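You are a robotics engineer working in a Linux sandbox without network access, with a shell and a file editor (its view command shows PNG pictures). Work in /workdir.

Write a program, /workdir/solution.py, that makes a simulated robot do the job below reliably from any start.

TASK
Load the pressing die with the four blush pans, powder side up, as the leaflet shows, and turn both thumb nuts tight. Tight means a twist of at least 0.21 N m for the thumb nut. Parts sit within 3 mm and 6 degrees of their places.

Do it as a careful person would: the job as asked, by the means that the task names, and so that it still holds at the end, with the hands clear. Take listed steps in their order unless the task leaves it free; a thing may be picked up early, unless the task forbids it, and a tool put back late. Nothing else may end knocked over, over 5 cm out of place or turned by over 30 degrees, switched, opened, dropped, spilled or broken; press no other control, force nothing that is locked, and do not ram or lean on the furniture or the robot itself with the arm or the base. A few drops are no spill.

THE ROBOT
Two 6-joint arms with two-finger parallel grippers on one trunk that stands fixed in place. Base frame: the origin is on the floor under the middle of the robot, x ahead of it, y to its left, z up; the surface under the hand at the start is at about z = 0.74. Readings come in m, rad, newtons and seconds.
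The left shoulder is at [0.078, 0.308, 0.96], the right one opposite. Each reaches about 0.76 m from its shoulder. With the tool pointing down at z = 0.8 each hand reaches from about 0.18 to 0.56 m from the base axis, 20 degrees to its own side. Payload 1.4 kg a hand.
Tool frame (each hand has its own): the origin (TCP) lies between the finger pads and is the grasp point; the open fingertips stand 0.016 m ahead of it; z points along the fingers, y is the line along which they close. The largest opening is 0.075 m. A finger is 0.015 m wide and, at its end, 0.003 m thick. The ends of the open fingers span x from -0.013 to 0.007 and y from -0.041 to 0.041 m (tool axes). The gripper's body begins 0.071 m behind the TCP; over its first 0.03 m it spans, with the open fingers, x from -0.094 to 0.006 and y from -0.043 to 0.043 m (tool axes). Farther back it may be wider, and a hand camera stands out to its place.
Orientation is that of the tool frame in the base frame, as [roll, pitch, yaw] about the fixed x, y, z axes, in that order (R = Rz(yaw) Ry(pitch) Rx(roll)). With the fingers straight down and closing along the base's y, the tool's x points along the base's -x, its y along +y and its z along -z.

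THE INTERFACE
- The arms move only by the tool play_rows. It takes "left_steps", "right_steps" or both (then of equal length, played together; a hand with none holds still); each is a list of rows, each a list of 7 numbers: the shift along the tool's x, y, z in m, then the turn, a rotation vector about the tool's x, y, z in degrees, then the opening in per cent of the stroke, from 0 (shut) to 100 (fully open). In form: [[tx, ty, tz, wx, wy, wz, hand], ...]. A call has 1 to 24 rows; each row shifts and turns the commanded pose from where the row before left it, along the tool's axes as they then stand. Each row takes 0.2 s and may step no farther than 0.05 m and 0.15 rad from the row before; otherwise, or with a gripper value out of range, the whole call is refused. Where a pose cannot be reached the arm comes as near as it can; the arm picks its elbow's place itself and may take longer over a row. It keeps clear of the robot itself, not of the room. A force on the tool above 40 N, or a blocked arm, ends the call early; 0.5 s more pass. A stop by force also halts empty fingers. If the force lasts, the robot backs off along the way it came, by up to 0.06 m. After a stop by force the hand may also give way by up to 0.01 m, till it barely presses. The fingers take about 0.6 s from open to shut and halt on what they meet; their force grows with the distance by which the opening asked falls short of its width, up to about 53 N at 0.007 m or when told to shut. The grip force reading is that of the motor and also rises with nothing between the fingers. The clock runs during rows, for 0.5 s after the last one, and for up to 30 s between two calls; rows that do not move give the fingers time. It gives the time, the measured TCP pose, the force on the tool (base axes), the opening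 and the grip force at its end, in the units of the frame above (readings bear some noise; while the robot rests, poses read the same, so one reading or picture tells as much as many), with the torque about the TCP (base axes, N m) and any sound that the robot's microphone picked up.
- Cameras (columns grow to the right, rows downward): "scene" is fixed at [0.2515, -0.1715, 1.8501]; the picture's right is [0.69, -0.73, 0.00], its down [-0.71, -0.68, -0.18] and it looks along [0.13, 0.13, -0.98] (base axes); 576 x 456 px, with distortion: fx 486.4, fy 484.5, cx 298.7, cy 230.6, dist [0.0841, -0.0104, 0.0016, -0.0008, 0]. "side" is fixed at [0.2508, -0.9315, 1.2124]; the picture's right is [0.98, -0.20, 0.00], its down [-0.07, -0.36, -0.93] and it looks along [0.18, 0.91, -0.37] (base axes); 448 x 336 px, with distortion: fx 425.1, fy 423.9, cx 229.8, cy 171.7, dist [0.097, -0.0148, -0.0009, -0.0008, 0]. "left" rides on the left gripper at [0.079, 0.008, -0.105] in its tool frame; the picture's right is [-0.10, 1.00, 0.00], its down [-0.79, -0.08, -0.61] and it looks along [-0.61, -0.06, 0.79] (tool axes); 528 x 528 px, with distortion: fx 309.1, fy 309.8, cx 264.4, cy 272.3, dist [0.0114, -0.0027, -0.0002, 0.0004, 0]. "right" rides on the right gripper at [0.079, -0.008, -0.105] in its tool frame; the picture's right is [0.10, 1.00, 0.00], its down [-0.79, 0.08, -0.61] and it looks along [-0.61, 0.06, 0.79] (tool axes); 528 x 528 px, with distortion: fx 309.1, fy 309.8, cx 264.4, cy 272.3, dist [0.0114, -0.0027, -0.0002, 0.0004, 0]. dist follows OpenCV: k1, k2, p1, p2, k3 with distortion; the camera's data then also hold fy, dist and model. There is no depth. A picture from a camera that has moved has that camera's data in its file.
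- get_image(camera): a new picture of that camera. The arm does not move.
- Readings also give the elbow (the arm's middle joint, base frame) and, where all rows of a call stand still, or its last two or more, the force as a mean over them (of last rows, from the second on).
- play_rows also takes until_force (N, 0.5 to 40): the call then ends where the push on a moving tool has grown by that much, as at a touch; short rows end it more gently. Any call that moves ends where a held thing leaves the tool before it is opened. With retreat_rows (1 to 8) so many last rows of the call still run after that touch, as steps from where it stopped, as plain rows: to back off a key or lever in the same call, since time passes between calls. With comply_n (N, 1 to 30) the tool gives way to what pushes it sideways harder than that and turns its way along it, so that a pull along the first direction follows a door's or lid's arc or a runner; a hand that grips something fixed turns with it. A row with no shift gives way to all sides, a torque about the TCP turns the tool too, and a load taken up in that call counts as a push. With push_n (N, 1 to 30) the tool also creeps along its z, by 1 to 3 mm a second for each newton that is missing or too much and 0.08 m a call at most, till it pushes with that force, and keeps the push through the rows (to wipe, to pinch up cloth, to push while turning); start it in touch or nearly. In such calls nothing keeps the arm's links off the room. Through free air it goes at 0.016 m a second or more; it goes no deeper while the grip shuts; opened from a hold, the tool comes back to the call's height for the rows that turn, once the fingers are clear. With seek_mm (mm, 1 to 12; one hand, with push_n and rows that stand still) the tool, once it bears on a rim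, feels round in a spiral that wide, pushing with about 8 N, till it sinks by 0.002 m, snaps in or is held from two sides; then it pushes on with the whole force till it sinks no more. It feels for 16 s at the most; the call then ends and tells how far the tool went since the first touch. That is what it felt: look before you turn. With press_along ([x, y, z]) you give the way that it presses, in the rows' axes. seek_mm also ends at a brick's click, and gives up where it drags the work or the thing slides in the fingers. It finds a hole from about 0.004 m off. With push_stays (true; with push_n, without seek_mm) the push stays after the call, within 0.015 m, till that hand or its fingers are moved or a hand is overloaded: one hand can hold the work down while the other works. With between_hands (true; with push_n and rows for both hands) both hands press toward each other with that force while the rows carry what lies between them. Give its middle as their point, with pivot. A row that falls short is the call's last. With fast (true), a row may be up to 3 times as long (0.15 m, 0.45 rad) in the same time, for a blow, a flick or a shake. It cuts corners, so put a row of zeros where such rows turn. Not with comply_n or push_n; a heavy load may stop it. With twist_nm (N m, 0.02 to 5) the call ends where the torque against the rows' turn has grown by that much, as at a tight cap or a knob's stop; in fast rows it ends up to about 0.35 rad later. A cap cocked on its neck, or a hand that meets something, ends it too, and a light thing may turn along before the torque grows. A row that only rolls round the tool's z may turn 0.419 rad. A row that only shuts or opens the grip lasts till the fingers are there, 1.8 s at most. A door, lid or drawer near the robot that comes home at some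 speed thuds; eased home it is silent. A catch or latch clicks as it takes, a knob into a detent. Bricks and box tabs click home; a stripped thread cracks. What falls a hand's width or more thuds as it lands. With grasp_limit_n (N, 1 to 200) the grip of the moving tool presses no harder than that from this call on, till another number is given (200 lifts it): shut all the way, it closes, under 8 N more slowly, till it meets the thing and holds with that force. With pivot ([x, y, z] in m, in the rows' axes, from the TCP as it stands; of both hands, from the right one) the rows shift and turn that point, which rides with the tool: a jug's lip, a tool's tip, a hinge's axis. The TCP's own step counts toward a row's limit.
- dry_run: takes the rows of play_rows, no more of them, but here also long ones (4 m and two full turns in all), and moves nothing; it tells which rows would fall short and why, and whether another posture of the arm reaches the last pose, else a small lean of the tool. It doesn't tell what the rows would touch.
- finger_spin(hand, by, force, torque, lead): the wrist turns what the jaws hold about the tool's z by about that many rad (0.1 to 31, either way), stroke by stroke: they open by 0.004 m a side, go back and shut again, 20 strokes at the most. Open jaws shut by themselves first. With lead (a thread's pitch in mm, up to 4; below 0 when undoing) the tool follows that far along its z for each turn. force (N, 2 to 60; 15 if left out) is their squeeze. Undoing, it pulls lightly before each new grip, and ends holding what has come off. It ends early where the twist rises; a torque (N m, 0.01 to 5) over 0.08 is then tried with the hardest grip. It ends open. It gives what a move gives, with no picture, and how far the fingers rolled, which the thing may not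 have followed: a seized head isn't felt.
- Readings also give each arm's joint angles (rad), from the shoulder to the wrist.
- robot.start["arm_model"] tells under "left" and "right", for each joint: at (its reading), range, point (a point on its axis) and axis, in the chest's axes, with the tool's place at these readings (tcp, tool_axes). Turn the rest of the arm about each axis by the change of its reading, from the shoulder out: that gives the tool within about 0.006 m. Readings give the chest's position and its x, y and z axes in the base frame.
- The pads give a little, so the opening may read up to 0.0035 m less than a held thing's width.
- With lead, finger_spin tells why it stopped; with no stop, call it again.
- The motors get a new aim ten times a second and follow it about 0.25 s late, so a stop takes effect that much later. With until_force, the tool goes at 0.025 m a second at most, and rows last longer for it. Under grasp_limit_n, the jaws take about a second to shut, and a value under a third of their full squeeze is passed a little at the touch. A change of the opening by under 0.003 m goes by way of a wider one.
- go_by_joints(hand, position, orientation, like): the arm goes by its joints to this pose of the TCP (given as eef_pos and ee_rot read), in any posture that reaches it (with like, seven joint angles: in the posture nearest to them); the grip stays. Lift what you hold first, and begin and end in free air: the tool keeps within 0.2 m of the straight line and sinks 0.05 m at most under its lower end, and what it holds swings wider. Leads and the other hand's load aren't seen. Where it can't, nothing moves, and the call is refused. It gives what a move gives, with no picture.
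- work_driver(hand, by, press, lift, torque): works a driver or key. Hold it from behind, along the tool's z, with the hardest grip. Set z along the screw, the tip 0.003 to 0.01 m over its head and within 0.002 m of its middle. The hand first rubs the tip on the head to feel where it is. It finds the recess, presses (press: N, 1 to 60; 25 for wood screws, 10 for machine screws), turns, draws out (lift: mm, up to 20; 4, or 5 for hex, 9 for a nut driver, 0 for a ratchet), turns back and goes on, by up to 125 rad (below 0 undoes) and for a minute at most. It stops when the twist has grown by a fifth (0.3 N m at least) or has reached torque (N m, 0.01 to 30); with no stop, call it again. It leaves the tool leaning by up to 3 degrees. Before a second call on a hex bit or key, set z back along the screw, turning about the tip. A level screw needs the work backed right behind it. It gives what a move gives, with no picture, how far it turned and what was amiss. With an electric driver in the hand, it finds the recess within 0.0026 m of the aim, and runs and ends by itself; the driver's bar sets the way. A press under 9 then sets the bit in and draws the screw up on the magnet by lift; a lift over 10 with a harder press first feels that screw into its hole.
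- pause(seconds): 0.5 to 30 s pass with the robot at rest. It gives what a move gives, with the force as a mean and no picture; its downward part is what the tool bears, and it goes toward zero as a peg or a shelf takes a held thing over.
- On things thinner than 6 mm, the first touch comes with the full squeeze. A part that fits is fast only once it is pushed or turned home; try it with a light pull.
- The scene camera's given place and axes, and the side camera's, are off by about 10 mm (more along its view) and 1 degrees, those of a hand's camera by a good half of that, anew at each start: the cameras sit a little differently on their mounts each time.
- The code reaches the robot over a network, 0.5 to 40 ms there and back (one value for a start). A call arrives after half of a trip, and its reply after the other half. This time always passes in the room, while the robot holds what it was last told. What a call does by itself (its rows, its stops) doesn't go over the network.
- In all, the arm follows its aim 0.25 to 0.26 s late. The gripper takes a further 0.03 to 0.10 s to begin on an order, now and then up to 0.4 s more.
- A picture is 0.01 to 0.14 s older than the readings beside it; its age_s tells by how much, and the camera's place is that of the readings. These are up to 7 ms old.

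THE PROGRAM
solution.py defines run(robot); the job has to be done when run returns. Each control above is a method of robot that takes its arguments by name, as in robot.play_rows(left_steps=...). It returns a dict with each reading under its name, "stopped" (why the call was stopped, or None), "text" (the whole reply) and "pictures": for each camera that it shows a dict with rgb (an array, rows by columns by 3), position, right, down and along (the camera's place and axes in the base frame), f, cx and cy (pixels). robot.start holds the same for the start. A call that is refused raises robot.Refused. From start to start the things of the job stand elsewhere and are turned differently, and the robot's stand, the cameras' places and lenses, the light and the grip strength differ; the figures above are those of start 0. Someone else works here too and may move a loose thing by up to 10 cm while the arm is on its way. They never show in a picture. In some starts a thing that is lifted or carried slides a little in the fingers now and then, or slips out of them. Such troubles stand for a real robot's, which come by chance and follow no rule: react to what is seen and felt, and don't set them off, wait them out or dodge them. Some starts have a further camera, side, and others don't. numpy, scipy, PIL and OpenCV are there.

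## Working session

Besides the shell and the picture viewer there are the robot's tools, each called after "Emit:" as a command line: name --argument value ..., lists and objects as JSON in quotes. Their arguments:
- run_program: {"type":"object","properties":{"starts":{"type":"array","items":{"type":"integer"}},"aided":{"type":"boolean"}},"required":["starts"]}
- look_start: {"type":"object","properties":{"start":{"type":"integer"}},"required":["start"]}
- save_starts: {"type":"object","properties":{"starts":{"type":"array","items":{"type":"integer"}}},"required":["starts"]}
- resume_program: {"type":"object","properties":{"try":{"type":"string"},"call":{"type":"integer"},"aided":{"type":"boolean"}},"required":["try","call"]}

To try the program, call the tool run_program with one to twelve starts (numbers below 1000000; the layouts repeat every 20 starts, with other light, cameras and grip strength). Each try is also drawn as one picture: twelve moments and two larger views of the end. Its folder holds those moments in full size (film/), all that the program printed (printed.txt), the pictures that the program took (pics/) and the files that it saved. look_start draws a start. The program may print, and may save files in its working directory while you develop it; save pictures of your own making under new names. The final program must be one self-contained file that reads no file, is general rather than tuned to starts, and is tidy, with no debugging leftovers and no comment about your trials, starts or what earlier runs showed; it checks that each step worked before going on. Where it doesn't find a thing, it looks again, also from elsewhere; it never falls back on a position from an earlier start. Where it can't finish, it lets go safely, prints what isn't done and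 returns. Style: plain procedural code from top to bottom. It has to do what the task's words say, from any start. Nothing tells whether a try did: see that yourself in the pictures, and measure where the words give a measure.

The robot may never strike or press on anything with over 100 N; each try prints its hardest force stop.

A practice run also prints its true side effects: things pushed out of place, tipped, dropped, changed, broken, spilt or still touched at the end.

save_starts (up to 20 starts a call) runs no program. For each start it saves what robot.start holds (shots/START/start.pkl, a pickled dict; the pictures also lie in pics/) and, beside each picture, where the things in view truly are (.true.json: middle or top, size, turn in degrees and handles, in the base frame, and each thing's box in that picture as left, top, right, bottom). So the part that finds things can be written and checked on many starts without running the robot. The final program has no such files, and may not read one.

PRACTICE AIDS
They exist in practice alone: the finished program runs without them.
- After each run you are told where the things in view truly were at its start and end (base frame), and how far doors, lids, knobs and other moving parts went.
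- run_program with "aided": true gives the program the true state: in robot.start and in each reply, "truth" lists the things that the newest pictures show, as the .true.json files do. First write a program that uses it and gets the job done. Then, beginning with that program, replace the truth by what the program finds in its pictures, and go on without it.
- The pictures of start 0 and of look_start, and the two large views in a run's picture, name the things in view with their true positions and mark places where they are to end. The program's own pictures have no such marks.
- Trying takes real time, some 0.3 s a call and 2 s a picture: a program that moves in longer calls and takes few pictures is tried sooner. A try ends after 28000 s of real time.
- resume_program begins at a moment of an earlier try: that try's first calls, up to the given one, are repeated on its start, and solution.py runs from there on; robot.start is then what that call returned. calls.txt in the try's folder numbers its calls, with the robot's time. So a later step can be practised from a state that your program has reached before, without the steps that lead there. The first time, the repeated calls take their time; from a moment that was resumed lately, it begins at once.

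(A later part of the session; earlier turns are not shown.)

```bash
cd /workdir && cat src/45_search.py
```

```text
# ---------------------------------------------------------------- searching a picture

# Ranges of warmth (red over blue), pinkness and brightness, as logarithms against the grey of the board.
COLOURS = {
    "board": ((-0.2, 0.19), (-0.14, 0.14), (-0.6, 0.45)),
    "arm": ((-9, 9), (-9, 9), (-9, -0.65)),
    "tray": ((-9, 0.3), (-9, 0.3), (-9, -0.5)),
    "nest plate": ((-0.15, 0.2), (-0.12, 0.12), (0.2, 9)),
    "guide plate": ((-9, -0.35), (-9, 9), (-9, 9)),
    "pressure bar": ((0.5, 9), (0.6, 9), (-9, 9)),
    "blush pan": ((0.12, 0.75), (0.14, 0.58), (-0.7, 9)),
    "brass punch": ((0.6, 9), (-9, 0.13), (-1.2, 9)),
    "thrust collar": ((0.06, 0.27), (-0.12, 0.06), (-0.45, 9)),
    "thumb nut": ((-0.25, 0.45), (-0.2, 0.2), (-9, -0.42)),
}
TURNS, MARGIN = 8, 48
UPENDED = np.diag([1.0, -1.0, -1.0, 1.0])


def colour_map(world, shot, rgb, kind):
    """How much each pixel looks like a kind of part, from 0 to 1."""
    r, g, b = cv2.split(np.log((rgb + 6) / world["grey"].get(shot["name"], np.float32([137, 135, 130]))))
    fit = 1.0
    for value, (low, high), soft in zip((r - b, r - g + 0.56 * (b - g), g), COLOURS[kind], (0.08, 0.08, 0.2)):
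        fit = fit * np.clip(0.5 + np.minimum(value - low, high - value) / soft, 0, 1)
    if kind == "brass punch":
        fit = np.maximum(fit, (g > 0.38) & (g - b > 0.12) & (r - g < 0.5 * (g - b)))
    return fit


def edge_maps(rgb):
    """For each direction, where the picture has an edge across it."""
    gx, gy = cv2.Sobel(rgb, -1, 1, 0) / 4, cv2.Sobel(rgb, -1, 0, 1) / 4
    xx, xy, yy = [np.einsum("ijk,ijk->ij", a, b) for a, b in ((gx, gx), (gx, gy), (gy, gy))]
    power = xx + yy + 1e-3
    clear = power / (cv2.dilate(power, np.ones((3, 3))) + 16 ** 2)
    maps = []
    for a in np.arange(TURNS) * np.pi / TURNS:
        c, s = float(np.cos(a)), float(np.sin(a))
        m = clear * np.square(np.square((c * c * xx + 2 * c * s * xy + s * s * yy) / power))
        maps.append(2 * (cv2.GaussianBlur(m, (0, 0), 0.8) - cv2.blur(m, (13, 13))))
    return maps


def evidence(world, shot, shrink):
    """Edge and colour maps of the shrunk picture, with an empty margin."""
    if shrink not in shot["maps"]:
        height, width = np.array(shot["robot"].shape) // shrink
        rgb = cv2.resize(shot["rgb"][:height * shrink, :width * shrink], (width, height), interpolation=cv2.INTER_AREA)
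        colours = [cv2.GaussianBlur(colour_map(world, shot, rgb, kind), (0, 0), 0.7) - 0.5 for kind in COLOURS]
        free = shot["robot"][shrink // 2::shrink, shrink // 2::shrink][:height, :width] > 8
        shot["maps"][shrink] = np.pad(np.float32(edge_maps(rgb) + colours) * free, ((0, 0), (MARGIN, MARGIN), (MARGIN, MARGIN)))
    return shot["maps"][shrink]


def pattern(shot, kind, T, edges):
    """What a body should look like, in its own axes: point, tangent, weight and colour (-1 for an edge)."""
    view = unit(apply(inverse(T), place(shot["camera"])[:3, 3]))
    weights = edges[:, 6] * np.linalg.norm(np.cross(edges[:, 3:6], view), axis=1)
    rows = [np.column_stack([edges[:, :6], weights / max(weights.sum(), 1e-9), -np.ones(len(edges))])]
    if kind in SMALL_PARTS:
        points = SURFACE[kind][SURFACE[kind][:, 2] > (0.004 if kind == "blush pan" else -1)]
        middle, first = np.array([0, 0, 0.005 if kind == "blush pan" else 0]), unit(np.cross(view, [0.01, 0, 1]))
        ways = np.array([np.cos(a) * first + np.sin(a) * np.cross(view, first) for a in np.arange(20) * np.pi / 10])
        rim = points[np.argmax(points @ ways.T, 0)] - middle
        inside, around = middle + np.vstack([0.55 * rim, 0.8 * rim]), middle + rim + 0.004 * ways
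    elif kind == "arm":
        inward = np.sign(-edges[::2, :1] * edges[::2, 1:2]) * [0, 0.002, 0]
        inside, around = edges[::2, :3] + inward, edges[::2, :3] - inward
    elif kind in COLOURS:
        solid = SHAPES[kind][0]
        rim = slab(solid["half"], solid["z"], rims=(0, 1), gap=solid["half"].sum() / 12)["rim"]
        out = np.cross(rim[:, 3:6], UP) / np.linalg.norm(rim[:, 3:6], axis=1)[:, None] * solid["half"].min()
        inside, around = rim[:, :3] - 0.16 * out, rim[:, :3] + 0.16 * out + 0.006 * out / solid["half"].min() - [0, 0, 0.006]
    else:
        return rows[0]
    shown = np.clip(4 * view[2], 0, 1) if kind == "blush pan" else 1.0
    for points, sign in ((inside, shown), (around, -shown)):
        rows.append(np.hstack([points, np.tile([0, 0, 0, sign / len(points), list(COLOURS).index(kind)], (len(points), 1))]))
    return np.vstack(rows)


def slide(world, shot, rows, M, shrink, reach):
    """Best score of a pattern within so many pixels of where the pose M (in the camera's axes) puts it, and its pixels there."""
    maps, reach = evidence(world, shot, shrink), min(int(round(reach / shrink)), MARGIN // 2)
    pixels, _, normal, _ = edge_pixels(shot["lens"], M, rows)
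    layer = np.where(rows[:, 7] < 0, np.round(np.arctan2(normal[:, 1], normal[:, 0]) * TURNS / np.pi) % TURNS, TURNS + rows[:, 7]).astype(int)
    corner = np.round((pixels + 0.5) / shrink - 0.5).astype(int) + MARGIN - reach
    windows = np.lib.stride_tricks.sliding_window_view(maps, (2 * reach + 1,) * 2, (1, 2))
    ok = (corner >= 0).all(1) & (corner < windows.shape[2:0:-1]).all(1) & (apply(M, rows[:, :3])[:, 2] > 0.03)
    scores = np.tensordot(np.float32(rows[ok, 6]), windows[layer[ok], corner[ok, 1], corner[ok, 0]], 1)
    row, column = np.unravel_index(np.argmax(scores), scores.shape)
    return float(scores[row, column]), shrink * np.array([column - reach, row - reach])


def likeness(world, shot, thing, T, reach=0.0):
    """Score of a thing at this pose, or within so many metres of it in the picture, from what isn't hidden of it."""
    M, rows = inverse(place(shot["camera"])) @ T, pattern(shot, thing["kind"], T, own_edges(shot, thing["kind"], T))
    seen = in_sight(world, shot, apply(T, rows[:, :3]), [thing, world["board"]])
    if seen.sum() < 14:
        return 0.0
    shown = max(np.average(seen, weights=np.abs(rows[:, 6])), 0.4) ** (1.0 if thing["kind"] == "tray" else 0.5)
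    return slide(world, shot, rows[seen], M, 1, reach * shot["lens"][0] / np.linalg.norm(M[:3, 3]))[0] / shown


def twist_for_shift(shot, rows, M, shift, prior):
    """The likeliest twist that moves a pattern by these pixels."""
    pixels = project(shot["lens"], apply(M, rows[:, :3]))
    near = np.argsort(np.linalg.norm(pixels - shot["lens"][2:4], axis=1))[:max(len(rows) // 2, 10)]
    rates = pixel_rates(shot["lens"], M, rows[near, :3]).reshape(-1, 6)
    return prior @ np.linalg.solve(np.eye(6) + rates.T @ rates @ prior / len(near), rates.T @ np.tile(shift, len(near)) / len(near))


def lock_on(world, shot, bodies, tries=150):
    """Move a rigid group of bodies onto its image, from as far off as the filter allows."""
    C, T = place(shot["camera"]), place(bodies[0])
    patterns, edges = [], []
    for body in bodies:
        D = inverse(T) @ place(body)
        own = finger_edges(body["gap"]) if body["kind"] == "arm" else own_edges(shot, body["kind"], place(body))[::1 + (len(bodies) > 1)]
        for rows, pile in ((pattern(shot, body["kind"], place(body), own), patterns), (own, edges)):
            rows = rows[unhidden(world, C[:3, 3], apply(place(body), rows[:, :3]), [body, world["board"]])]
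            pile.append(np.hstack([apply(D, rows[:, :3]), rows[:, 3:6] @ D[:3, :3].T, rows[:, 6:]]))
    rows, edges = np.vstack(patterns), np.vstack(edges)
    local = apply(inverse(C) @ T, rows[:, :3])
    rows = rows[np.abs(local[:, :2]).max(1) < local[:, 2]]
    if len(rows) < 14:
        return False
    G = relative_sensitivity(world, bodies[:1], shot["camera"])
    prior = G @ world["P"] @ G.T + 1e-10 * np.eye(6)
    rates = pixel_rates(shot["lens"], inverse(C) @ T, rows[:, :3])
    spread = np.median(np.sqrt(np.einsum("mij,jk,mik->m", rates, prior, rates)))
    poses, scale = [T], 1.0
    information = np.linalg.inv(prior + np.diag([0.002] * 3 + [0.004] * 3) ** 2)

    def oddness(guess):
        twist = twist_of(inverse(T) @ guess)
        return twist @ information @ twist

    while True:
        shrink, tried = int(np.clip(round(spread * scale / 7), 1, 6)), []
        for k, twist in enumerate(world["random"].multivariate_normal(np.zeros(6), prior * scale ** 2, tries)):
            guess = poses[k % len(poses)] @ twisted(twist * (k >= len(poses)))
            score, shift = slide(world, shot, rows, inverse(C) @ guess, shrink, 3 * spread * scale)
            guess = guess @ twisted(twist_for_shift(shot, rows, inverse(C) @ guess, shift, prior))
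            tried.append((score - 0.004 * oddness(guess), guess))
        poses = [guess for _, guess in sorted(tried, key=lambda entry: -entry[0])[:6]]
        scale *= 0.5
        if spread * scale < 3.5 and scale < 0.5:
            break
    fits = []
    for guess in poses:
        shown = edges if bodies[0]["kind"] == "arm" else edges[in_sight(world, shot, apply(guess, edges[:, :3]), world["things"])]
        if len(shown) >= 14:
            twists, _, _, shares = fit_edges(shot, [(shown, guess)], prior / 4, (6, 4, 2.5))
            guess = guess @ twisted(twists[0])
            fits.append((slide(world, shot, rows, inverse(C) @ guess, 1, 0)[0] - 0.002 * oddness(guess), shares[0], guess))
    _, share, best = max(fits, key=lambda fit: fit[0], default=(0, 0, T))
    for _ in range(3 if share > 0.45 else 0):
        G = relative_sensitivity(world, bodies[:1], shot["camera"])
        miss = twist_of(inverse(place(bodies[0])) @ place(shot["camera"]) @ inverse(C) @ best)
        nudge(world, world["P"] @ G.T @ np.linalg.solve(G @ world["P"] @ G.T + 1e-8 * np.eye(6), miss))
    return share > 0.45


def find_again(world, shot, bodies, **options):
    """Lock on to bodies and measure them; if that fails, everything stays as it was."""
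    before = [(body, body["T"], body.get("errors")) for body in world["bodies"]]
    if lock_on(world, shot, bodies) and measure(world, shot, bodies, **options):
        return True
    for body, T, errors in before:
        body.update(T=T, errors=errors)
    return False


def explained(world, shot, thing, T, shrink, reach=0):
    """How much edge of the picture a pose explains, and by which shift in pixels; edges that fall on each other count once."""
    edges, M = own_edges(shot, thing["kind"], T), inverse(place(shot["camera"])) @ T
    rows = np.vstack([np.hstack([edges[:, :3] + s * edges[:, 3:6], edges[:, 3:], -edges[:, 6:]]) for s in np.linspace(-0.4, 0.4, 5)])
    cells = project(shot["lens"], apply(M, rows[:, :3])) // 5
    return slide(world, shot, rows[np.unique(cells @ [1, 4096], return_index=True)[1]], M, shrink, reach)


def poses_around(world, shot, plate, poses):
    """Poses of a plate near these, tilted ones too, that explain most of the picture."""
    C = place(shot["camera"])
    poses = [T @ pose([0, along, 0]) for T in poses for along in np.arange(-6, 7) * 0.004]
    for scale, shrink in ((1.0, 5), (0.6, 4), (0.35, 3), (0.2, 2)):
        tried = []
        for k, twist in enumerate(world["random"].normal(size=(450, 6)) * scale * [0.006, 0.01, 0.014, 0.14, 0.35, 0.07]):
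            T = poses[k % len(poses)] @ twisted(twist * (k >= len(poses)) * (1.0, 0.4)[k % 3 == 0])
            score, shift = explained(world, shot, plate, T, shrink, 30 * scale)
            tried.append((score, shifted(T, C[:3, :2] @ shift * apply(inverse(C), T[:3, 3])[2] / shot["lens"][0])))
        poses = [T for _, T in sorted(tried, key=lambda entry: -entry[0])[:10]]
    return poses


def best_pose(world, shot, plate, first, guesses):
    """The guess that explains the picture best once it is fitted to it; the first pose, unless a guess is clearly better."""
    guesses, fits = sorted(guesses, key=lambda T: -explained(world, shot, plate, T, 4)[0])[:10], []
    for T, rounds in [(first, [(3, 2.5)])] + [(T, [(12, 7), (5, 2.5)]) for T in [first] + guesses]:
        for reaches in rounds:
            rows = visible_edges(world, shot, plate, T)
            if len(rows) >= 14:
                T = T @ twisted(fit_edges(shot, [(rows, T)], np.diag(len(rounds) * SLIDE[plate["kind"]]) ** 2, reaches)[0][0])
        fits.append((explained(world, shot, plate, T, 1)[0] - min(150 * max(apart(first, T)[1] - 0.02, 0), 20), T))
    score, T = max(fits, key=lambda fit: fit[0])
    if score > 1.03 * fits[0][0] + 3:  #dbg
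        print("realign %d > %d" % (score, fits[0][0]), mm(twist_of(inverse(first) @ T)))  #dbg
    return T if score > 1.03 * fits[0][0] + 3 else first


def learn_grey(world, shot):
    """Take the board's colour as this camera's grey."""
    points = apply(place(world["board"]), corners(np.linspace(-0.13, 0.13, 14), np.linspace(-0.29, 0.29, 30), [0.001]))
    points = points[in_sight(world, shot, points)]
    if len(points) > 40:
        pixels = project(shot["lens"], apply(inverse(place(shot["camera"])), points))
        world["grey"][shot["name"]] = np.median(sample(shot["rgb"], pixels), 0) + 6
        shot["maps"] = {}


def on_sight_line(shot, point, z):
    eye = place(shot["camera"])[:3, 3]
    return eye + (point - eye) * (z - eye[2]) / min(point[2] - eye[2], -1e-3)


def spots(world, shot, kind, count):
    """The places where the picture, seen from above, has a patch like this kind of part; for a plate also its direction."""
    step, half = 0.002, HALF[kind]
    xs, ys = np.arange(0.15, 0.9, step), np.arange(-0.66, 0.66, step)
    points = np.stack(np.broadcast_arrays(xs[:, None], ys, TABLE + 0.008 + 1.5 * half[2] + 0.01 * (kind in PLATES)), -1)
    local = apply(inverse(place(shot["camera"])), points)
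    pixels = project(shot["lens"], local)
    seen = (local[..., 2] > 0.03) & (sample(np.pad(shot["robot"][1:-1, 1:-1], 1), pixels) > 8)
    seen &= (np.linalg.norm(local, axis=-1) < 0.5) | (shot["name"] not in HANDS) | (kind not in SMALL_PARTS)
    for share in (0, 0.1, 0.25, 0.5):
        seen &= before_leaflet(world, points + share * (place(shot["camera"])[:3, 3] - points)) > 0
    rgb = sample(cv2.GaussianBlur(shot["rgb"], (0, 0), 0.6), pixels)
    colour = np.float32(np.where(seen, colour_map(world, shot, rgb, kind), 0.4 * (kind == "tray")))
    span = np.arange(-int(1.6 * half.max() / step) - 2, int(1.6 * half.max() / step) + 3) * step
    xy = np.stack(np.meshgrid(span, span, indexing="ij"), -1)
    yaws, scores = [0.0] if kind in SMALL_PARTS else np.arange(0, np.pi, 10 * DEG), []
    for yaw in yaws:
        off = outside_flat(SHAPES[kind][0], xy @ turn(UP * yaw)[:2, :2], kind != "thumb nut")
        inside, around = np.float32(off < -0.001), np.float32((off > 0.001) & (off < 0.009))
        scores.append(cv2.filter2D(colour, -1, inside / inside.sum() - around / around.sum()))
    if kind in SMALL_PARTS:
        ring = np.exp(-(off / 0.0015) ** 2)
        layer = np.round(np.arctan2(xy[..., 0], xy[..., 1]) * TURNS / np.pi) % TURNS
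        parts = [cv2.filter2D(m * seen, -1, np.float32(ring * (layer == k) / ring[layer == k].sum())) for k, m in enumerate(edge_maps(rgb))]
        scores[0] = scores[0] + np.sort(parts, 0)[:5].mean(0)
    score, found = np.max(scores, 0), []
    for _ in range(count):
        i, j = np.unravel_index(np.argmax(score), score.shape)
        if score[i, j] < 0.22:
            break
        found.append((points[i, j], yaws[np.argmax([s[i, j] for s in scores])]))
        cv2.circle(score, (int(j), int(i)), int(1.6 * half[0] / step), 0, -1)
    return found


def resting_poses(world, shot, thing, point, yaw):
    """The ways a thing seen at this point can lie."""
    kind, half = thing["kind"], HALF[thing["kind"]]
    if kind not in SMALL_PARTS:
        ground = at_rest(world, thing, pose(point, turn(UP * yaw)))[2, 3]
        return [pose(on_sight_line(shot, point, ground + lift), turn(UP * (yaw + a * DEG)))
                for lift in ((0, 0.008) if kind in PLATES else (0,)) for a in np.arange(-7.5, 8, 1.5)]
    ring = np.array([[np.cos(a), np.sin(a)] for a in np.arange(12) * np.pi / 6])
    heights = np.round(ground_height(world, point[:2] + np.vstack([0.01 * ring, 0.03 * ring]), [thing]), 3)
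    levels = np.unique(heights)
    ways = [(0, 0, level) for level in levels] + [(180, 0, level) for level in levels if kind != "thrust collar"]
    ways += [(90, a, level) for level in levels for a in range(0, 180 if kind == "thrust collar" else 360, 20)]
    ways += [(tilt, a, level) for level in levels[:-1] for tilt in (18, 32, 48, 62) for a in range(0, 360, 30)
             if heights[12 + a // 30] <= level < heights[12 + (a // 30 + 6) % 12]]
    poses = []
    for tilt, toward, level in ways:
        R = turn(UP * toward * DEG) @ turn([0, tilt * DEG, 0])
        poses.append(pose(on_sight_line(shot, point, level - (SURFACE[kind] @ R[2]).min()), R))
    return poses


def usualness(world, thing, T):
    """Bonus for a pose: plates mostly lie on their rails; small parts stand upright, or stay as they were seen, with the same end up."""
    if thing["kind"] not in SMALL_PARTS:
        return 0.12 * (T[2, 3] - at_rest(world, thing, T)[2, 3] > 0.004)
    alike = T[:3, 2] @ place(thing)[:3, 2] if thing["known"] and apart(T, place(thing))[0] < 0.012 else 0.0
    return 0.12 - thing["lead"] * (alike < 0) if abs(alike) > 0.9 else 0.12 * (T[2, 2] > 0.99)


def polish(world, shot, thing, T, reach):
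    """Fit a resting pose to the picture; gives its score and the pose."""
    share = 0.0
    for _ in range(2):
        edges = visible_edges(world, shot, thing, T)
        if len(edges) >= 14:
            (twist,), _, _, (share,) = fit_edges(shot, [(edges, T)], resting_spread(thing["kind"], T), (reach,))
            T = T @ twisted(twist)
    score = likeness(world, shot, thing, T) + usualness(world, thing, T)
    if thing["kind"] in SMALL_PARTS:
        sunk = [at_rest(world, thing, shifted(T, d))[2, 3] - T[2, 3] for d in corners((-0.003, 0.003), (-0.003, 0.003), [0])]
        score += 0.4 * (share - 0.75) - 30 * np.clip(max(min(sunk), -max(sunk)) - 0.002, 0, 0.008)
    return score, T


def recognise(world, shot, thing, point, yaw=0.0, expected=()):
    """Score and pose of the resting thing that best explains the picture around a point, and its lead over the other way up."""
    kind, C = thing["kind"], place(shot["camera"])
    per_metre = shot["lens"][0] / np.linalg.norm(point - C[:3, 3])
    shrink, tried = int(np.clip(round(0.0011 * per_metre), 1, 3)), []
    for T in resting_poses(world, shot, thing, point, yaw):
        rows = pattern(shot, kind, T, own_edges(shot, kind, T))
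        score, shift = slide(world, shot, rows, inverse(C) @ T, shrink, 0.012 * per_metre)
        way = C[:3, :3] @ sight_lines(shot["lens"], project(shot["lens"], apply(inverse(C), T[:3, 3])) + shift)[0]
        T = pose(on_sight_line(shot, C[:3, 3] + way, T[2, 3]), T[:3, :3])
        tried.append((score + usualness(world, thing, T), T))
    poses = [T for _, T in sorted(tried, key=lambda entry: -entry[0])[:8]] + list(expected)
    ends = [max((polish(world, shot, thing, T, 1.5 + shrink) for T in poses), key=lambda entry: entry[0])]
    if kind in SMALL_PARTS and kind != "thrust collar":
        ends.append(polish(world, shot, thing, ends[0][1] @ UPENDED, 1.5 + shrink))
    elif kind in PLATES and shot["name"] in HANDS and (ends[0][0] > 0.4 or len(expected)):
        T = best_pose(world, shot, thing, ends[0][1], poses_around(world, shot, thing, [ends[0][1], *expected]))
        T = best_pose(world, shot, thing, T, [T @ pose([0, along, 0]) for along in np.arange(-8, 9) * 0.003])
        if not np.allclose(T, ends[0][1]) and at_rest(world, thing, T)[2, 3] < T[2, 3] + 0.005:
            ends = [(likeness(world, shot, thing, T), T)]
    return *max(ends, key=lambda entry: entry[0]), min(abs(ends[0][0] - ends[-1][0]), 0.25)


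def resting_spread(kind, T):
    """Covariance of a resting thing's twist: it keeps its height, and its tilt unless it leans on something."""
    level = abs(T[2, 2]) > (0.9999 if kind in PLATES else 0.99)
    tilt = 0.003 if level else 0.02 if abs(T[2, 2]) < 0.1 else 0.15
    spread = np.array([0.004, 0.004, 0.004 if kind in PLATES else 0.0005 if level else 0.001, tilt, tilt, 0.03 if level else 0.15])
    R = block_diag(T[:3, :3], T[:3, :3])
    return R.T @ np.diag(spread ** 2) @ R


def adopt(world, shot, thing, score, T, lead):
    """Enter a recognised thing in the filter."""
    set_body(world, thing, T, np.zeros(6), seen_from=world["board"])
    sharp = shot["lens"][0] / np.linalg.norm(T[:3, 3] - place(shot["camera"])[:3, 3])
    thing.update(score=score, sharpness=sharp, lead=lead * min(sharp / 1200, 1))
    world["P"][thing["slot"], thing["slot"]] += resting_spread(thing["kind"], T)
    measure(world, shot, [thing], (2.5,), 0.3)


def free_spot(world, point, thing):
    """Whether no other known part accounts for this point."""
    return all(outside(SHAPES[other["kind"]][0], apply(inverse(place(other)), point)) > 0.004
               for other in world["things"] if other["known"] and other is not thing and other["kind"] in SMALL_PARTS)


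def score_needed(world, kind, T):
    """The plates' holes, the die, the label and the rails look somewhat like small parts, so a find there has to be a plain one."""
    xy = apply(inverse(place(world["board"])), T[:3, 3])[:2]
    around = T[:2, 3] + corners((-0.006, 0.006), (-0.006, 0.006), [0])[:, :2]
    if kind in SMALL_PARTS and (outside_flat(SHAPES["board"][1], xy) < 0.003 or ground_height(world, around).max() > BOARD_TOP + 0.003):
        return 1.35
    return 1.2 if kind in SMALL_PARTS and min(outside_flat(rail, xy) for rail in RAILS) < 0.008 else 0.95


def find_missing(world, shot, kinds):
    """Look through a whole picture for the things of these kinds that are missing, or were seen only faintly."""
    for kind in kinds:
        open_ones = [thing for thing in world["things"] if thing["kind"] == kind and not (thing["known"] and thing["score"] > 1.2)]
        if open_ones:
            open_ones.sort(key=lambda thing: -thing["score"] if thing["known"] else 0)
            places = spots(world, shot, kind, 2 * SMALL_PARTS.get(kind, 0) + 4)
            found = [recognise(world, shot, open_ones[-1], point, yaw) for point, yaw in places if free_spot(world, point, open_ones[-1])]
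            for score, T, lead in sorted(found, key=lambda entry: -entry[0]):
                if open_ones and score > 0.95 and score > score_needed(world, kind, T) and free_spot(world, T[:3, 3], open_ones[-1]):
                    thing = open_ones.pop()
                    if not thing["known"] or score > thing["score"]:
                        print("found", kind, round(score, 2), (T[:3, 3] * 1000).round(), T[:3, 2].round(2))  #dbg
                        adopt(world, shot, thing, score, T, lead)


def find_board(world, shot):
    """Find the board anywhere in front of the robot, with the die on its middle."""
    board, die = world["board"], world["die"]
    set_body(world, board, pose([0.5, 0.0, BOARD_TOP]), [0.06, 0.12, 1e-4, 1e-4, 1e-4, 0.08])
    set_body(world, die, place(board) @ pose([-0.005, 0, 0]), [0.002, 0.002, 1e-4, 1e-4, 1e-4, 0.015], seen_from=board)
    found = find_again(world, shot, [board, die], enough=0.4)
    board["known"] = die["known"] = found
    if found:
        learn_grey(world, shot)
    return found
```

```bash
cd /workdir && cat src/50_motion.py src/55_look.py
```

```text
# ---------------------------------------------------------------- moving the arms

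@functools.lru_cache(maxsize=None)
def gripper_points(gap):
    blocks = finger_blocks(gap)
    return np.vstack([skin(block, 0.004 if k % 5 < 2 else 0.012) for k, block in enumerate(blocks)]
                     + [skin(block, 0.01) for block in housing_blocks(gap)])


def room(world, points, without=(), floor=True):
    """Least distance of points from the things about, the leaflet behind the board, the robot's stand and (if floor) table and board."""
    least = min(before_leaflet(world, points).min() if world["board"]["known"] else 1.0,
                np.maximum(points[:, 0] - 0.18, points[:, 2] - 0.87).min(), points[:, 2].min() - TABLE if floor else 1.0, 0.04)
    points = points[points[:, 2] < 0.93]
    for thing in lying_about(world, without):
        local = apply(inverse(place(thing)), points)
        local = local[(np.abs(local[:, :2]) < HALF[thing["kind"]][:2] + max(least, 0)).all(1)]
        for solid in SHAPES[thing["kind"]] if floor or thing["kind"] != "board" else RAILS:
            low = local[local[:, 2] < solid["z"][1] + max(least, 0)]
            if len(low):
                least = min(least, outside(solid, low).min())
    return least


def between_arms(world, hand, points):
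    """Least distance of points from the other arm."""
    other = world[HANDS[hand == "left"]]
    cloud = np.vstack([skin(block, 0.025) for block in arm_blocks(other, other["q"], other["gap"])])
    if other["load"] is not None:
        cloud = np.vstack([cloud, apply(place(other["load"]), SURFACE[other["load"]["kind"]])])
    return cKDTree(cloud).query(points, distance_upper_bound=0.1)[0].min()


def play(world, hand, path, hold=0, **options):
    """Lead an arm's aim through joint readings; gives why it was stopped, or None."""
    arm = world[hand]
    poses = [arm["aim"]]
    for T in [forward(hand, q)[0] for q in path]:
        distance, angle = apart(poses[-1], T)
        count = int(max(distance / 0.048, angle / 0.145)) + 1
        poses += [blend(poses[-1], T, (k + 1) / count) for k in range(count)]
    poses += poses[-1:] * hold
    for first in range(0, len(poses) - 1, 24):
        part = poses[first:first + 25]
        steps = [twist_of(inverse(A) @ B) for A, B in zip(part, part[1:])]
        rows = [[*map(float, step[:3]), *map(float, step[3:] / DEG), arm["opening"]] for step in steps]
        try:
            reply = world["robot"].play_rows(**{hand + "_steps": rows}, **options)
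        except world["robot"].Refused as refusal:
            print("A move was refused:", refusal)
            return "refused"
        take_readings(world, reply)
        arm["aim"] = part[-1]
        stopped = reply["stopped"] or ("out of reach" if "out of reach" in reply["text"] else None)
        if stopped:
            print("stopped", stopped[:100])  #dbg
            if "left the tool" in stopped and arm["load"] is not None:
                lose(world, hand)
            arm["aim"] = arm["read"]
            return stopped
    return None


def aimed_joints(arm):
    return joints_for(arm["hand"], arm["aim"])[0]


def glide(world, hand, T, step=0.008, hold=0, **options):
    """Move the tool in a straight line to the true pose T."""
    arm = world[hand]
    A = true_links(arm, aimed_joints(arm))[0]
    distance, angle = apart(A, T)
    count = int(max(distance, angle / 6, abs(readings_for(arm, T)[0][2] - aimed_joints(arm)[2]) / 6) / step) + 1
    return play(world, hand, [readings_for(arm, blend(A, T, (k + 1) / count))[0] for k in range(count)], hold, **options)


def allow_for_lag(arm, share=0.5):
    """In free air, what the tool lacks to its aim is sag and friction; the next moves make up for a share of it."""
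    arm["aim"] = blend(arm["aim"], arm["read"], share)


def float_to(world, hand, T, step=0.008):
    """Glide to a pose in free air and come to rest there."""
    glide(world, hand, T, step, hold=1)
    allow_for_lag(world[hand])


def settle(world, hand, T, within=0.0008, tries=3):
    for _ in range(tries):
        if apart(world[hand]["T"], T)[0] < within or apart(world[hand]["aim"], world[hand]["read"])[0] > 0.005:
            break
        allow_for_lag(world[hand], 0.7)
        glide(world, hand, T, 0.001)


def swing_path(hand, stops, pace):
    """Joint readings along the stops, starting and ending gently."""
    stops = np.array(stops)
    dense = np.vstack([stops[:1]] + [np.linspace(a, b, 13)[1:] for a, b in zip(stops, stops[1:])])
    poses = [forward(hand, q)[0] for q in dense]
    length = np.cumsum([0] + [max(np.array(apart(A, B)) / [1, 3]) + 1e-9 for A, B in zip(poses, poses[1:])])
    count = int(length[-1] / pace) + 3
    speed = np.minimum(np.minimum(np.arange(count), np.arange(count)[::-1]) + 0.7, 2.7)
    return np.column_stack([np.interp(length[-1] * np.cumsum(speed) / speed.sum(), length, joint) for joint in dense.T])


def raised(arm, T, z):
    """Joint readings for a pose lifted to this height, drawn toward the shoulder as far as the reach needs."""
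    inward = unit((arm_root(arm["hand"]) - T[:3, 3]) * [1, 1, 0])
    for back in np.arange(0, 0.2, 0.005):
        q, spare = readings_for(arm, shifted(T, UP * max(z - T[2, 3], 0) + back * inward))
        if spare > 0:
            return q
    return np.clip(readings_for(arm, shifted(T, UP * max(z - T[2, 3], 0)))[0], JOINT_LOW + [0.05, 0.05, 0.55, 0.05, 0.05, 0.05], JOINT_HIGH - 0.05)


def travel(world, hand, T):
    """Take the tool to the true pose T by the lowest way that is clear; False if there is none, or the arm was stopped."""
    arm = world[hand]
    load, start, goal = arm["load"], aimed_joints(arm), raised(arm, T, 0)
    points = gripper_points(round(max(arm["gap"], arm["opening"] * STROKE / 100), 3))[::2]
    if load is not None:
        points = np.vstack([points, apply(load["T"], SURFACE[load["kind"]][::2])])
    ends = [true_links(arm, q)[0] for q in (arm["q"], goal)]
    at_ends = [room(world, apply(E, points)) for E in ends]
    for z in (0, 0.8, 0.82, 0.85, 0.88, 0.91, 0.95, 1.0):
        stops = [start, raised(arm, ends[0], z), raised(arm, ends[1], z), goal]
        poses = [true_links(arm, q)[0] for q in swing_path(hand, stops, 0.012)]
        needed = [min(0.016, *(min(free - 0.002, 0.004) + 0.2 * np.hypot(*(E - P)[:2, 3]) for free, E in zip(at_ends, ends))) for P in poses]
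        if all(room(world, apply(P, points)) > need for P, need in zip(poses, needed)):
            path = swing_path(hand, stops, 0.04 if load is None else 0.025)
            swept = [skin(block, 0.04) for q in path[::2] for block in arm_blocks(arm, q, arm["gap"])[-7:]]
            if between_arms(world, hand, np.vstack(swept + [apply(P, points[::20]) for P in poses])) > 0.02:
                stopped = play(world, hand, path, hold=2)
                allow_for_lag(arm)
                return not stopped
    print("no way", hand, T[:3, 3], at_ends)  #dbg
    return False


def set_opening(world, hand, gap):
    world[hand]["opening"] = float(np.clip(100 * gap / STROKE, 0, 100))


def open_to(world, hand, gap, **options):
    set_opening(world, hand, gap)
    play(world, hand, [], hold=4, **options)


def park(world, hand):
    """Swing an arm out to its side, clear of the other one and of the scene camera's view."""
    T = pose([0.2, 0.54 * SIDE[hand], 1.0], tool_axes(50 * DEG * SIDE[hand], 0))
    return apart(world[hand]["T"], T)[0] < 0.04 or travel(world, hand, T)


# ---------------------------------------------------------------- looking

# Tool poses from which a hand's camera overlooks its side of the table: x, y, z, heading, lean, opening.
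OUTLOOKS = [(0.44, 0.16, 0.94, -10, 12, 0.075), (0.48, 0.3, 0.92, -35, 20, 0.04), (0.53, 0.22, 0.91, 0, 28, 0.015),
            (0.44, 0.02, 0.91, 25, 22, 0.075), (0.3, 0.14, 0.94, -10, 0, 0.015), (0.4, 0.36, 1.02, 0, 8, 0.075)]


def doubt(world, shot, body):
    """By how many pixels a body may lie off its expected place in the picture."""
    G = relative_sensitivity(world, [body], shot["camera"])
    M = inverse(place(shot["camera"])) @ place(body)
    points = apply(inverse(M), corners((-0.1, 0.1), (-0.1, 0.05), [0.22])) if body["kind"] == "board" else SURFACE[body["kind"]][::20]
    rates = pixel_rates(shot["lens"], M, points)
    return np.median(np.sqrt(np.einsum("mij,jk,mik->m", rates, G @ world["P"] @ G.T, rates)))


def find_fingers(world, shot):
    """Learn from its own fingers how a hand's camera is mounted."""
    arm = world[shot["name"]]
    if not arm["known"]:
        shot["robot"][:] = 9.0
        arm["known"] = find_again(world, shot, [arm], enough=0.8)
        mask_robot(world, shot)
    elif arm["load"] is None:
        measure(world, shot, [arm], enough=0.7)


def look(world, name, without=()):
    """Take a picture, and learn from the board, the die and the plates in it where its camera is."""
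    for again in (False, True):
        if again and name in HANDS:
            play(world, name, [], hold=2)
        shot = new_shot(world, name, world["robot"].get_image(camera=name)["pictures"][name])
        if name in HANDS:
            loosen(world, world[name], (1 + 5 * again) * np.array([0.0005] * 3 + [0.0015] * 3))
            find_fingers(world, shot)
        if not world["board"]["known"]:
            shot["placed"] = find_board(world, shot)
            break
        marks = [thing for thing in lying_about(world, without) if thing["kind"] in ("board", "die", *PLATES)]
        dd = doubt(world, shot, world["board"])  #dbg
        fit = measure if doubt(world, shot, world["board"]) < 4.5 and not again else find_again
        shot["placed"] = any(fit(world, shot, some, reaches=(7, 4, 2.5), overall=0.55) for some in [marks] + again * [marks[:2]])
        print("look", name, "doubt %.1f" % dd, [(b["kind"][:3], None if b.get("match") is None else round(float(b["match"]), 2)) for b in marks])  #dbg
        if shot["placed"] or sum(len(visible_edges(world, shot, mark, place(mark))) for mark in marks) < 60:
            break
        print("unplaced", name, again)  #dbg
    if shot["placed"]:
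        learn_grey(world, shot)
    return shot


def sharpness(world, shot, thing):
    """Pixels per metre with which the picture shows a thing; 0 if much of it is hidden, or a pan's powder."""
    T = place(thing)
    eye = apply(inverse(T), place(shot["camera"])[:3, 3])
    seen = in_sight(world, shot, apply(T, own_edges(shot, thing["kind"], T)[:, :3]), [thing])
    return shot["lens"][0] / np.linalg.norm(eye) if seen.mean() > 0.8 and (thing["kind"] != "blush pan" or unit(eye)[2] > 0.3) else 0.0


def spun_toward(T, way):
    """The pose turned about its own z, so that its x points as near as it can along this way."""
    local = way @ T[:3, :3]
    return T @ pose(R=turn(UP * np.arctan2(local[1], local[0])))


def review(world, shot, thing):
    """Recognise a thing anew where it is thought to lie; it counts as missing if it isn't there."""
    kind, before = thing["kind"], place(thing)
    if kind in PLATES and misfit(world, shot, thing, before, SLIDE[kind])[0] < 5 and measure(world, shot, [thing], (6, 4, 2.5), 0.6):
        return True
    score, T, lead = recognise(world, shot, thing, before[:3, 3], np.arctan2(before[1, 0], before[0, 0]), [before])
    print("review", thing["kind"], round(score, 2), (T[:3, 3] * 1000).round(1), T[:3, 2].round(2), round(lead, 2))  #dbg
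    stayed = thing["sharpness"] > 700 and apart(before, T)[0] < (0.02 if kind in PLATES else 0.005) and before[:3, 2] @ T[:3, 2] > 0.9
    thing["known"] = score > score_needed(world, kind, T) - (0.45 if stayed else 0.1)
    if thing["known"]:
        adopt(world, shot, thing, max(score, stayed * thing["score"]), spun_toward(T, before[:3, 0]) if kind in SMALL_PARTS else T, lead)
    return thing["known"]


def take_stock(world, shot):
    """Note what a picture shows of the loose things: those it shows better than before, or not in their place, and missing ones."""
    if shot["placed"]:
        for thing in lying_about(world):
            if thing["kind"] in (*SMALL_PARTS, *PLATES) and thing["parent"] is None:
                sharp = sharpness(world, shot, thing)
                if sharp > 1.3 * thing["sharpness"] or sharp > 700 * (shot["name"] in HANDS) and likeness(world, shot, thing, place(thing), 0.002) < 0.6:
                    review(world, shot, thing)
        find_missing(world, shot, [*PLATES, "tray", *SMALL_PARTS])


def look_over(world, hand, k):
    """Look over the table from an outlook; several of them also show how this arm and its camera err."""
    x, y, z, heading, lean, gap = OUTLOOKS[k]
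    set_opening(world, hand, gap)
    T = pose([x, y * SIDE[hand], z], tool_axes(heading * DEG * SIDE[hand], lean * DEG))
    return look(world, hand) if travel(world, hand, T) else None


def viewpoint(world, hand, point, distance):
    """A free tool pose from which the hand's camera looks down on a point; None if there is none."""
    arm, out, options = world[hand], point - arm_root(hand), []
    for heading, lean, farther in itertools.product(np.arange(-90, 91, 15) * DEG, np.arange(-5, 46, 10) * DEG, (0, 0.03, 0.07, 0.12)):
        R = tool_axes(np.arctan2(out[1], out[0]) + heading, lean)
        T = pose(point - R @ apply(world["cameras"][hand]["T"], (distance + farther) * unit([0, -0.42, 1])), R)
        if readings_for(arm, T)[1] > 0.003:
            options.append((abs(heading) + 2 * abs(lean - 15 * DEG) + 15 * farther, T))
    for _, T in sorted(options, key=lambda option: option[0]):
        body = np.vstack([skin(block, 0.03) for block in arm_blocks(arm, readings_for(arm, T)[0], arm["gap"])])
        if grip_room(world, T, arm["gap"], ()) > 0.015 and between_arms(world, hand, body) > 0.03:
            return T
    return None


def look_at(world, hand, point, without=(), distance=0.2):
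    T = viewpoint(world, hand, point, distance)
    return look(world, hand, without) if T is not None and travel(world, hand, T) else None
```

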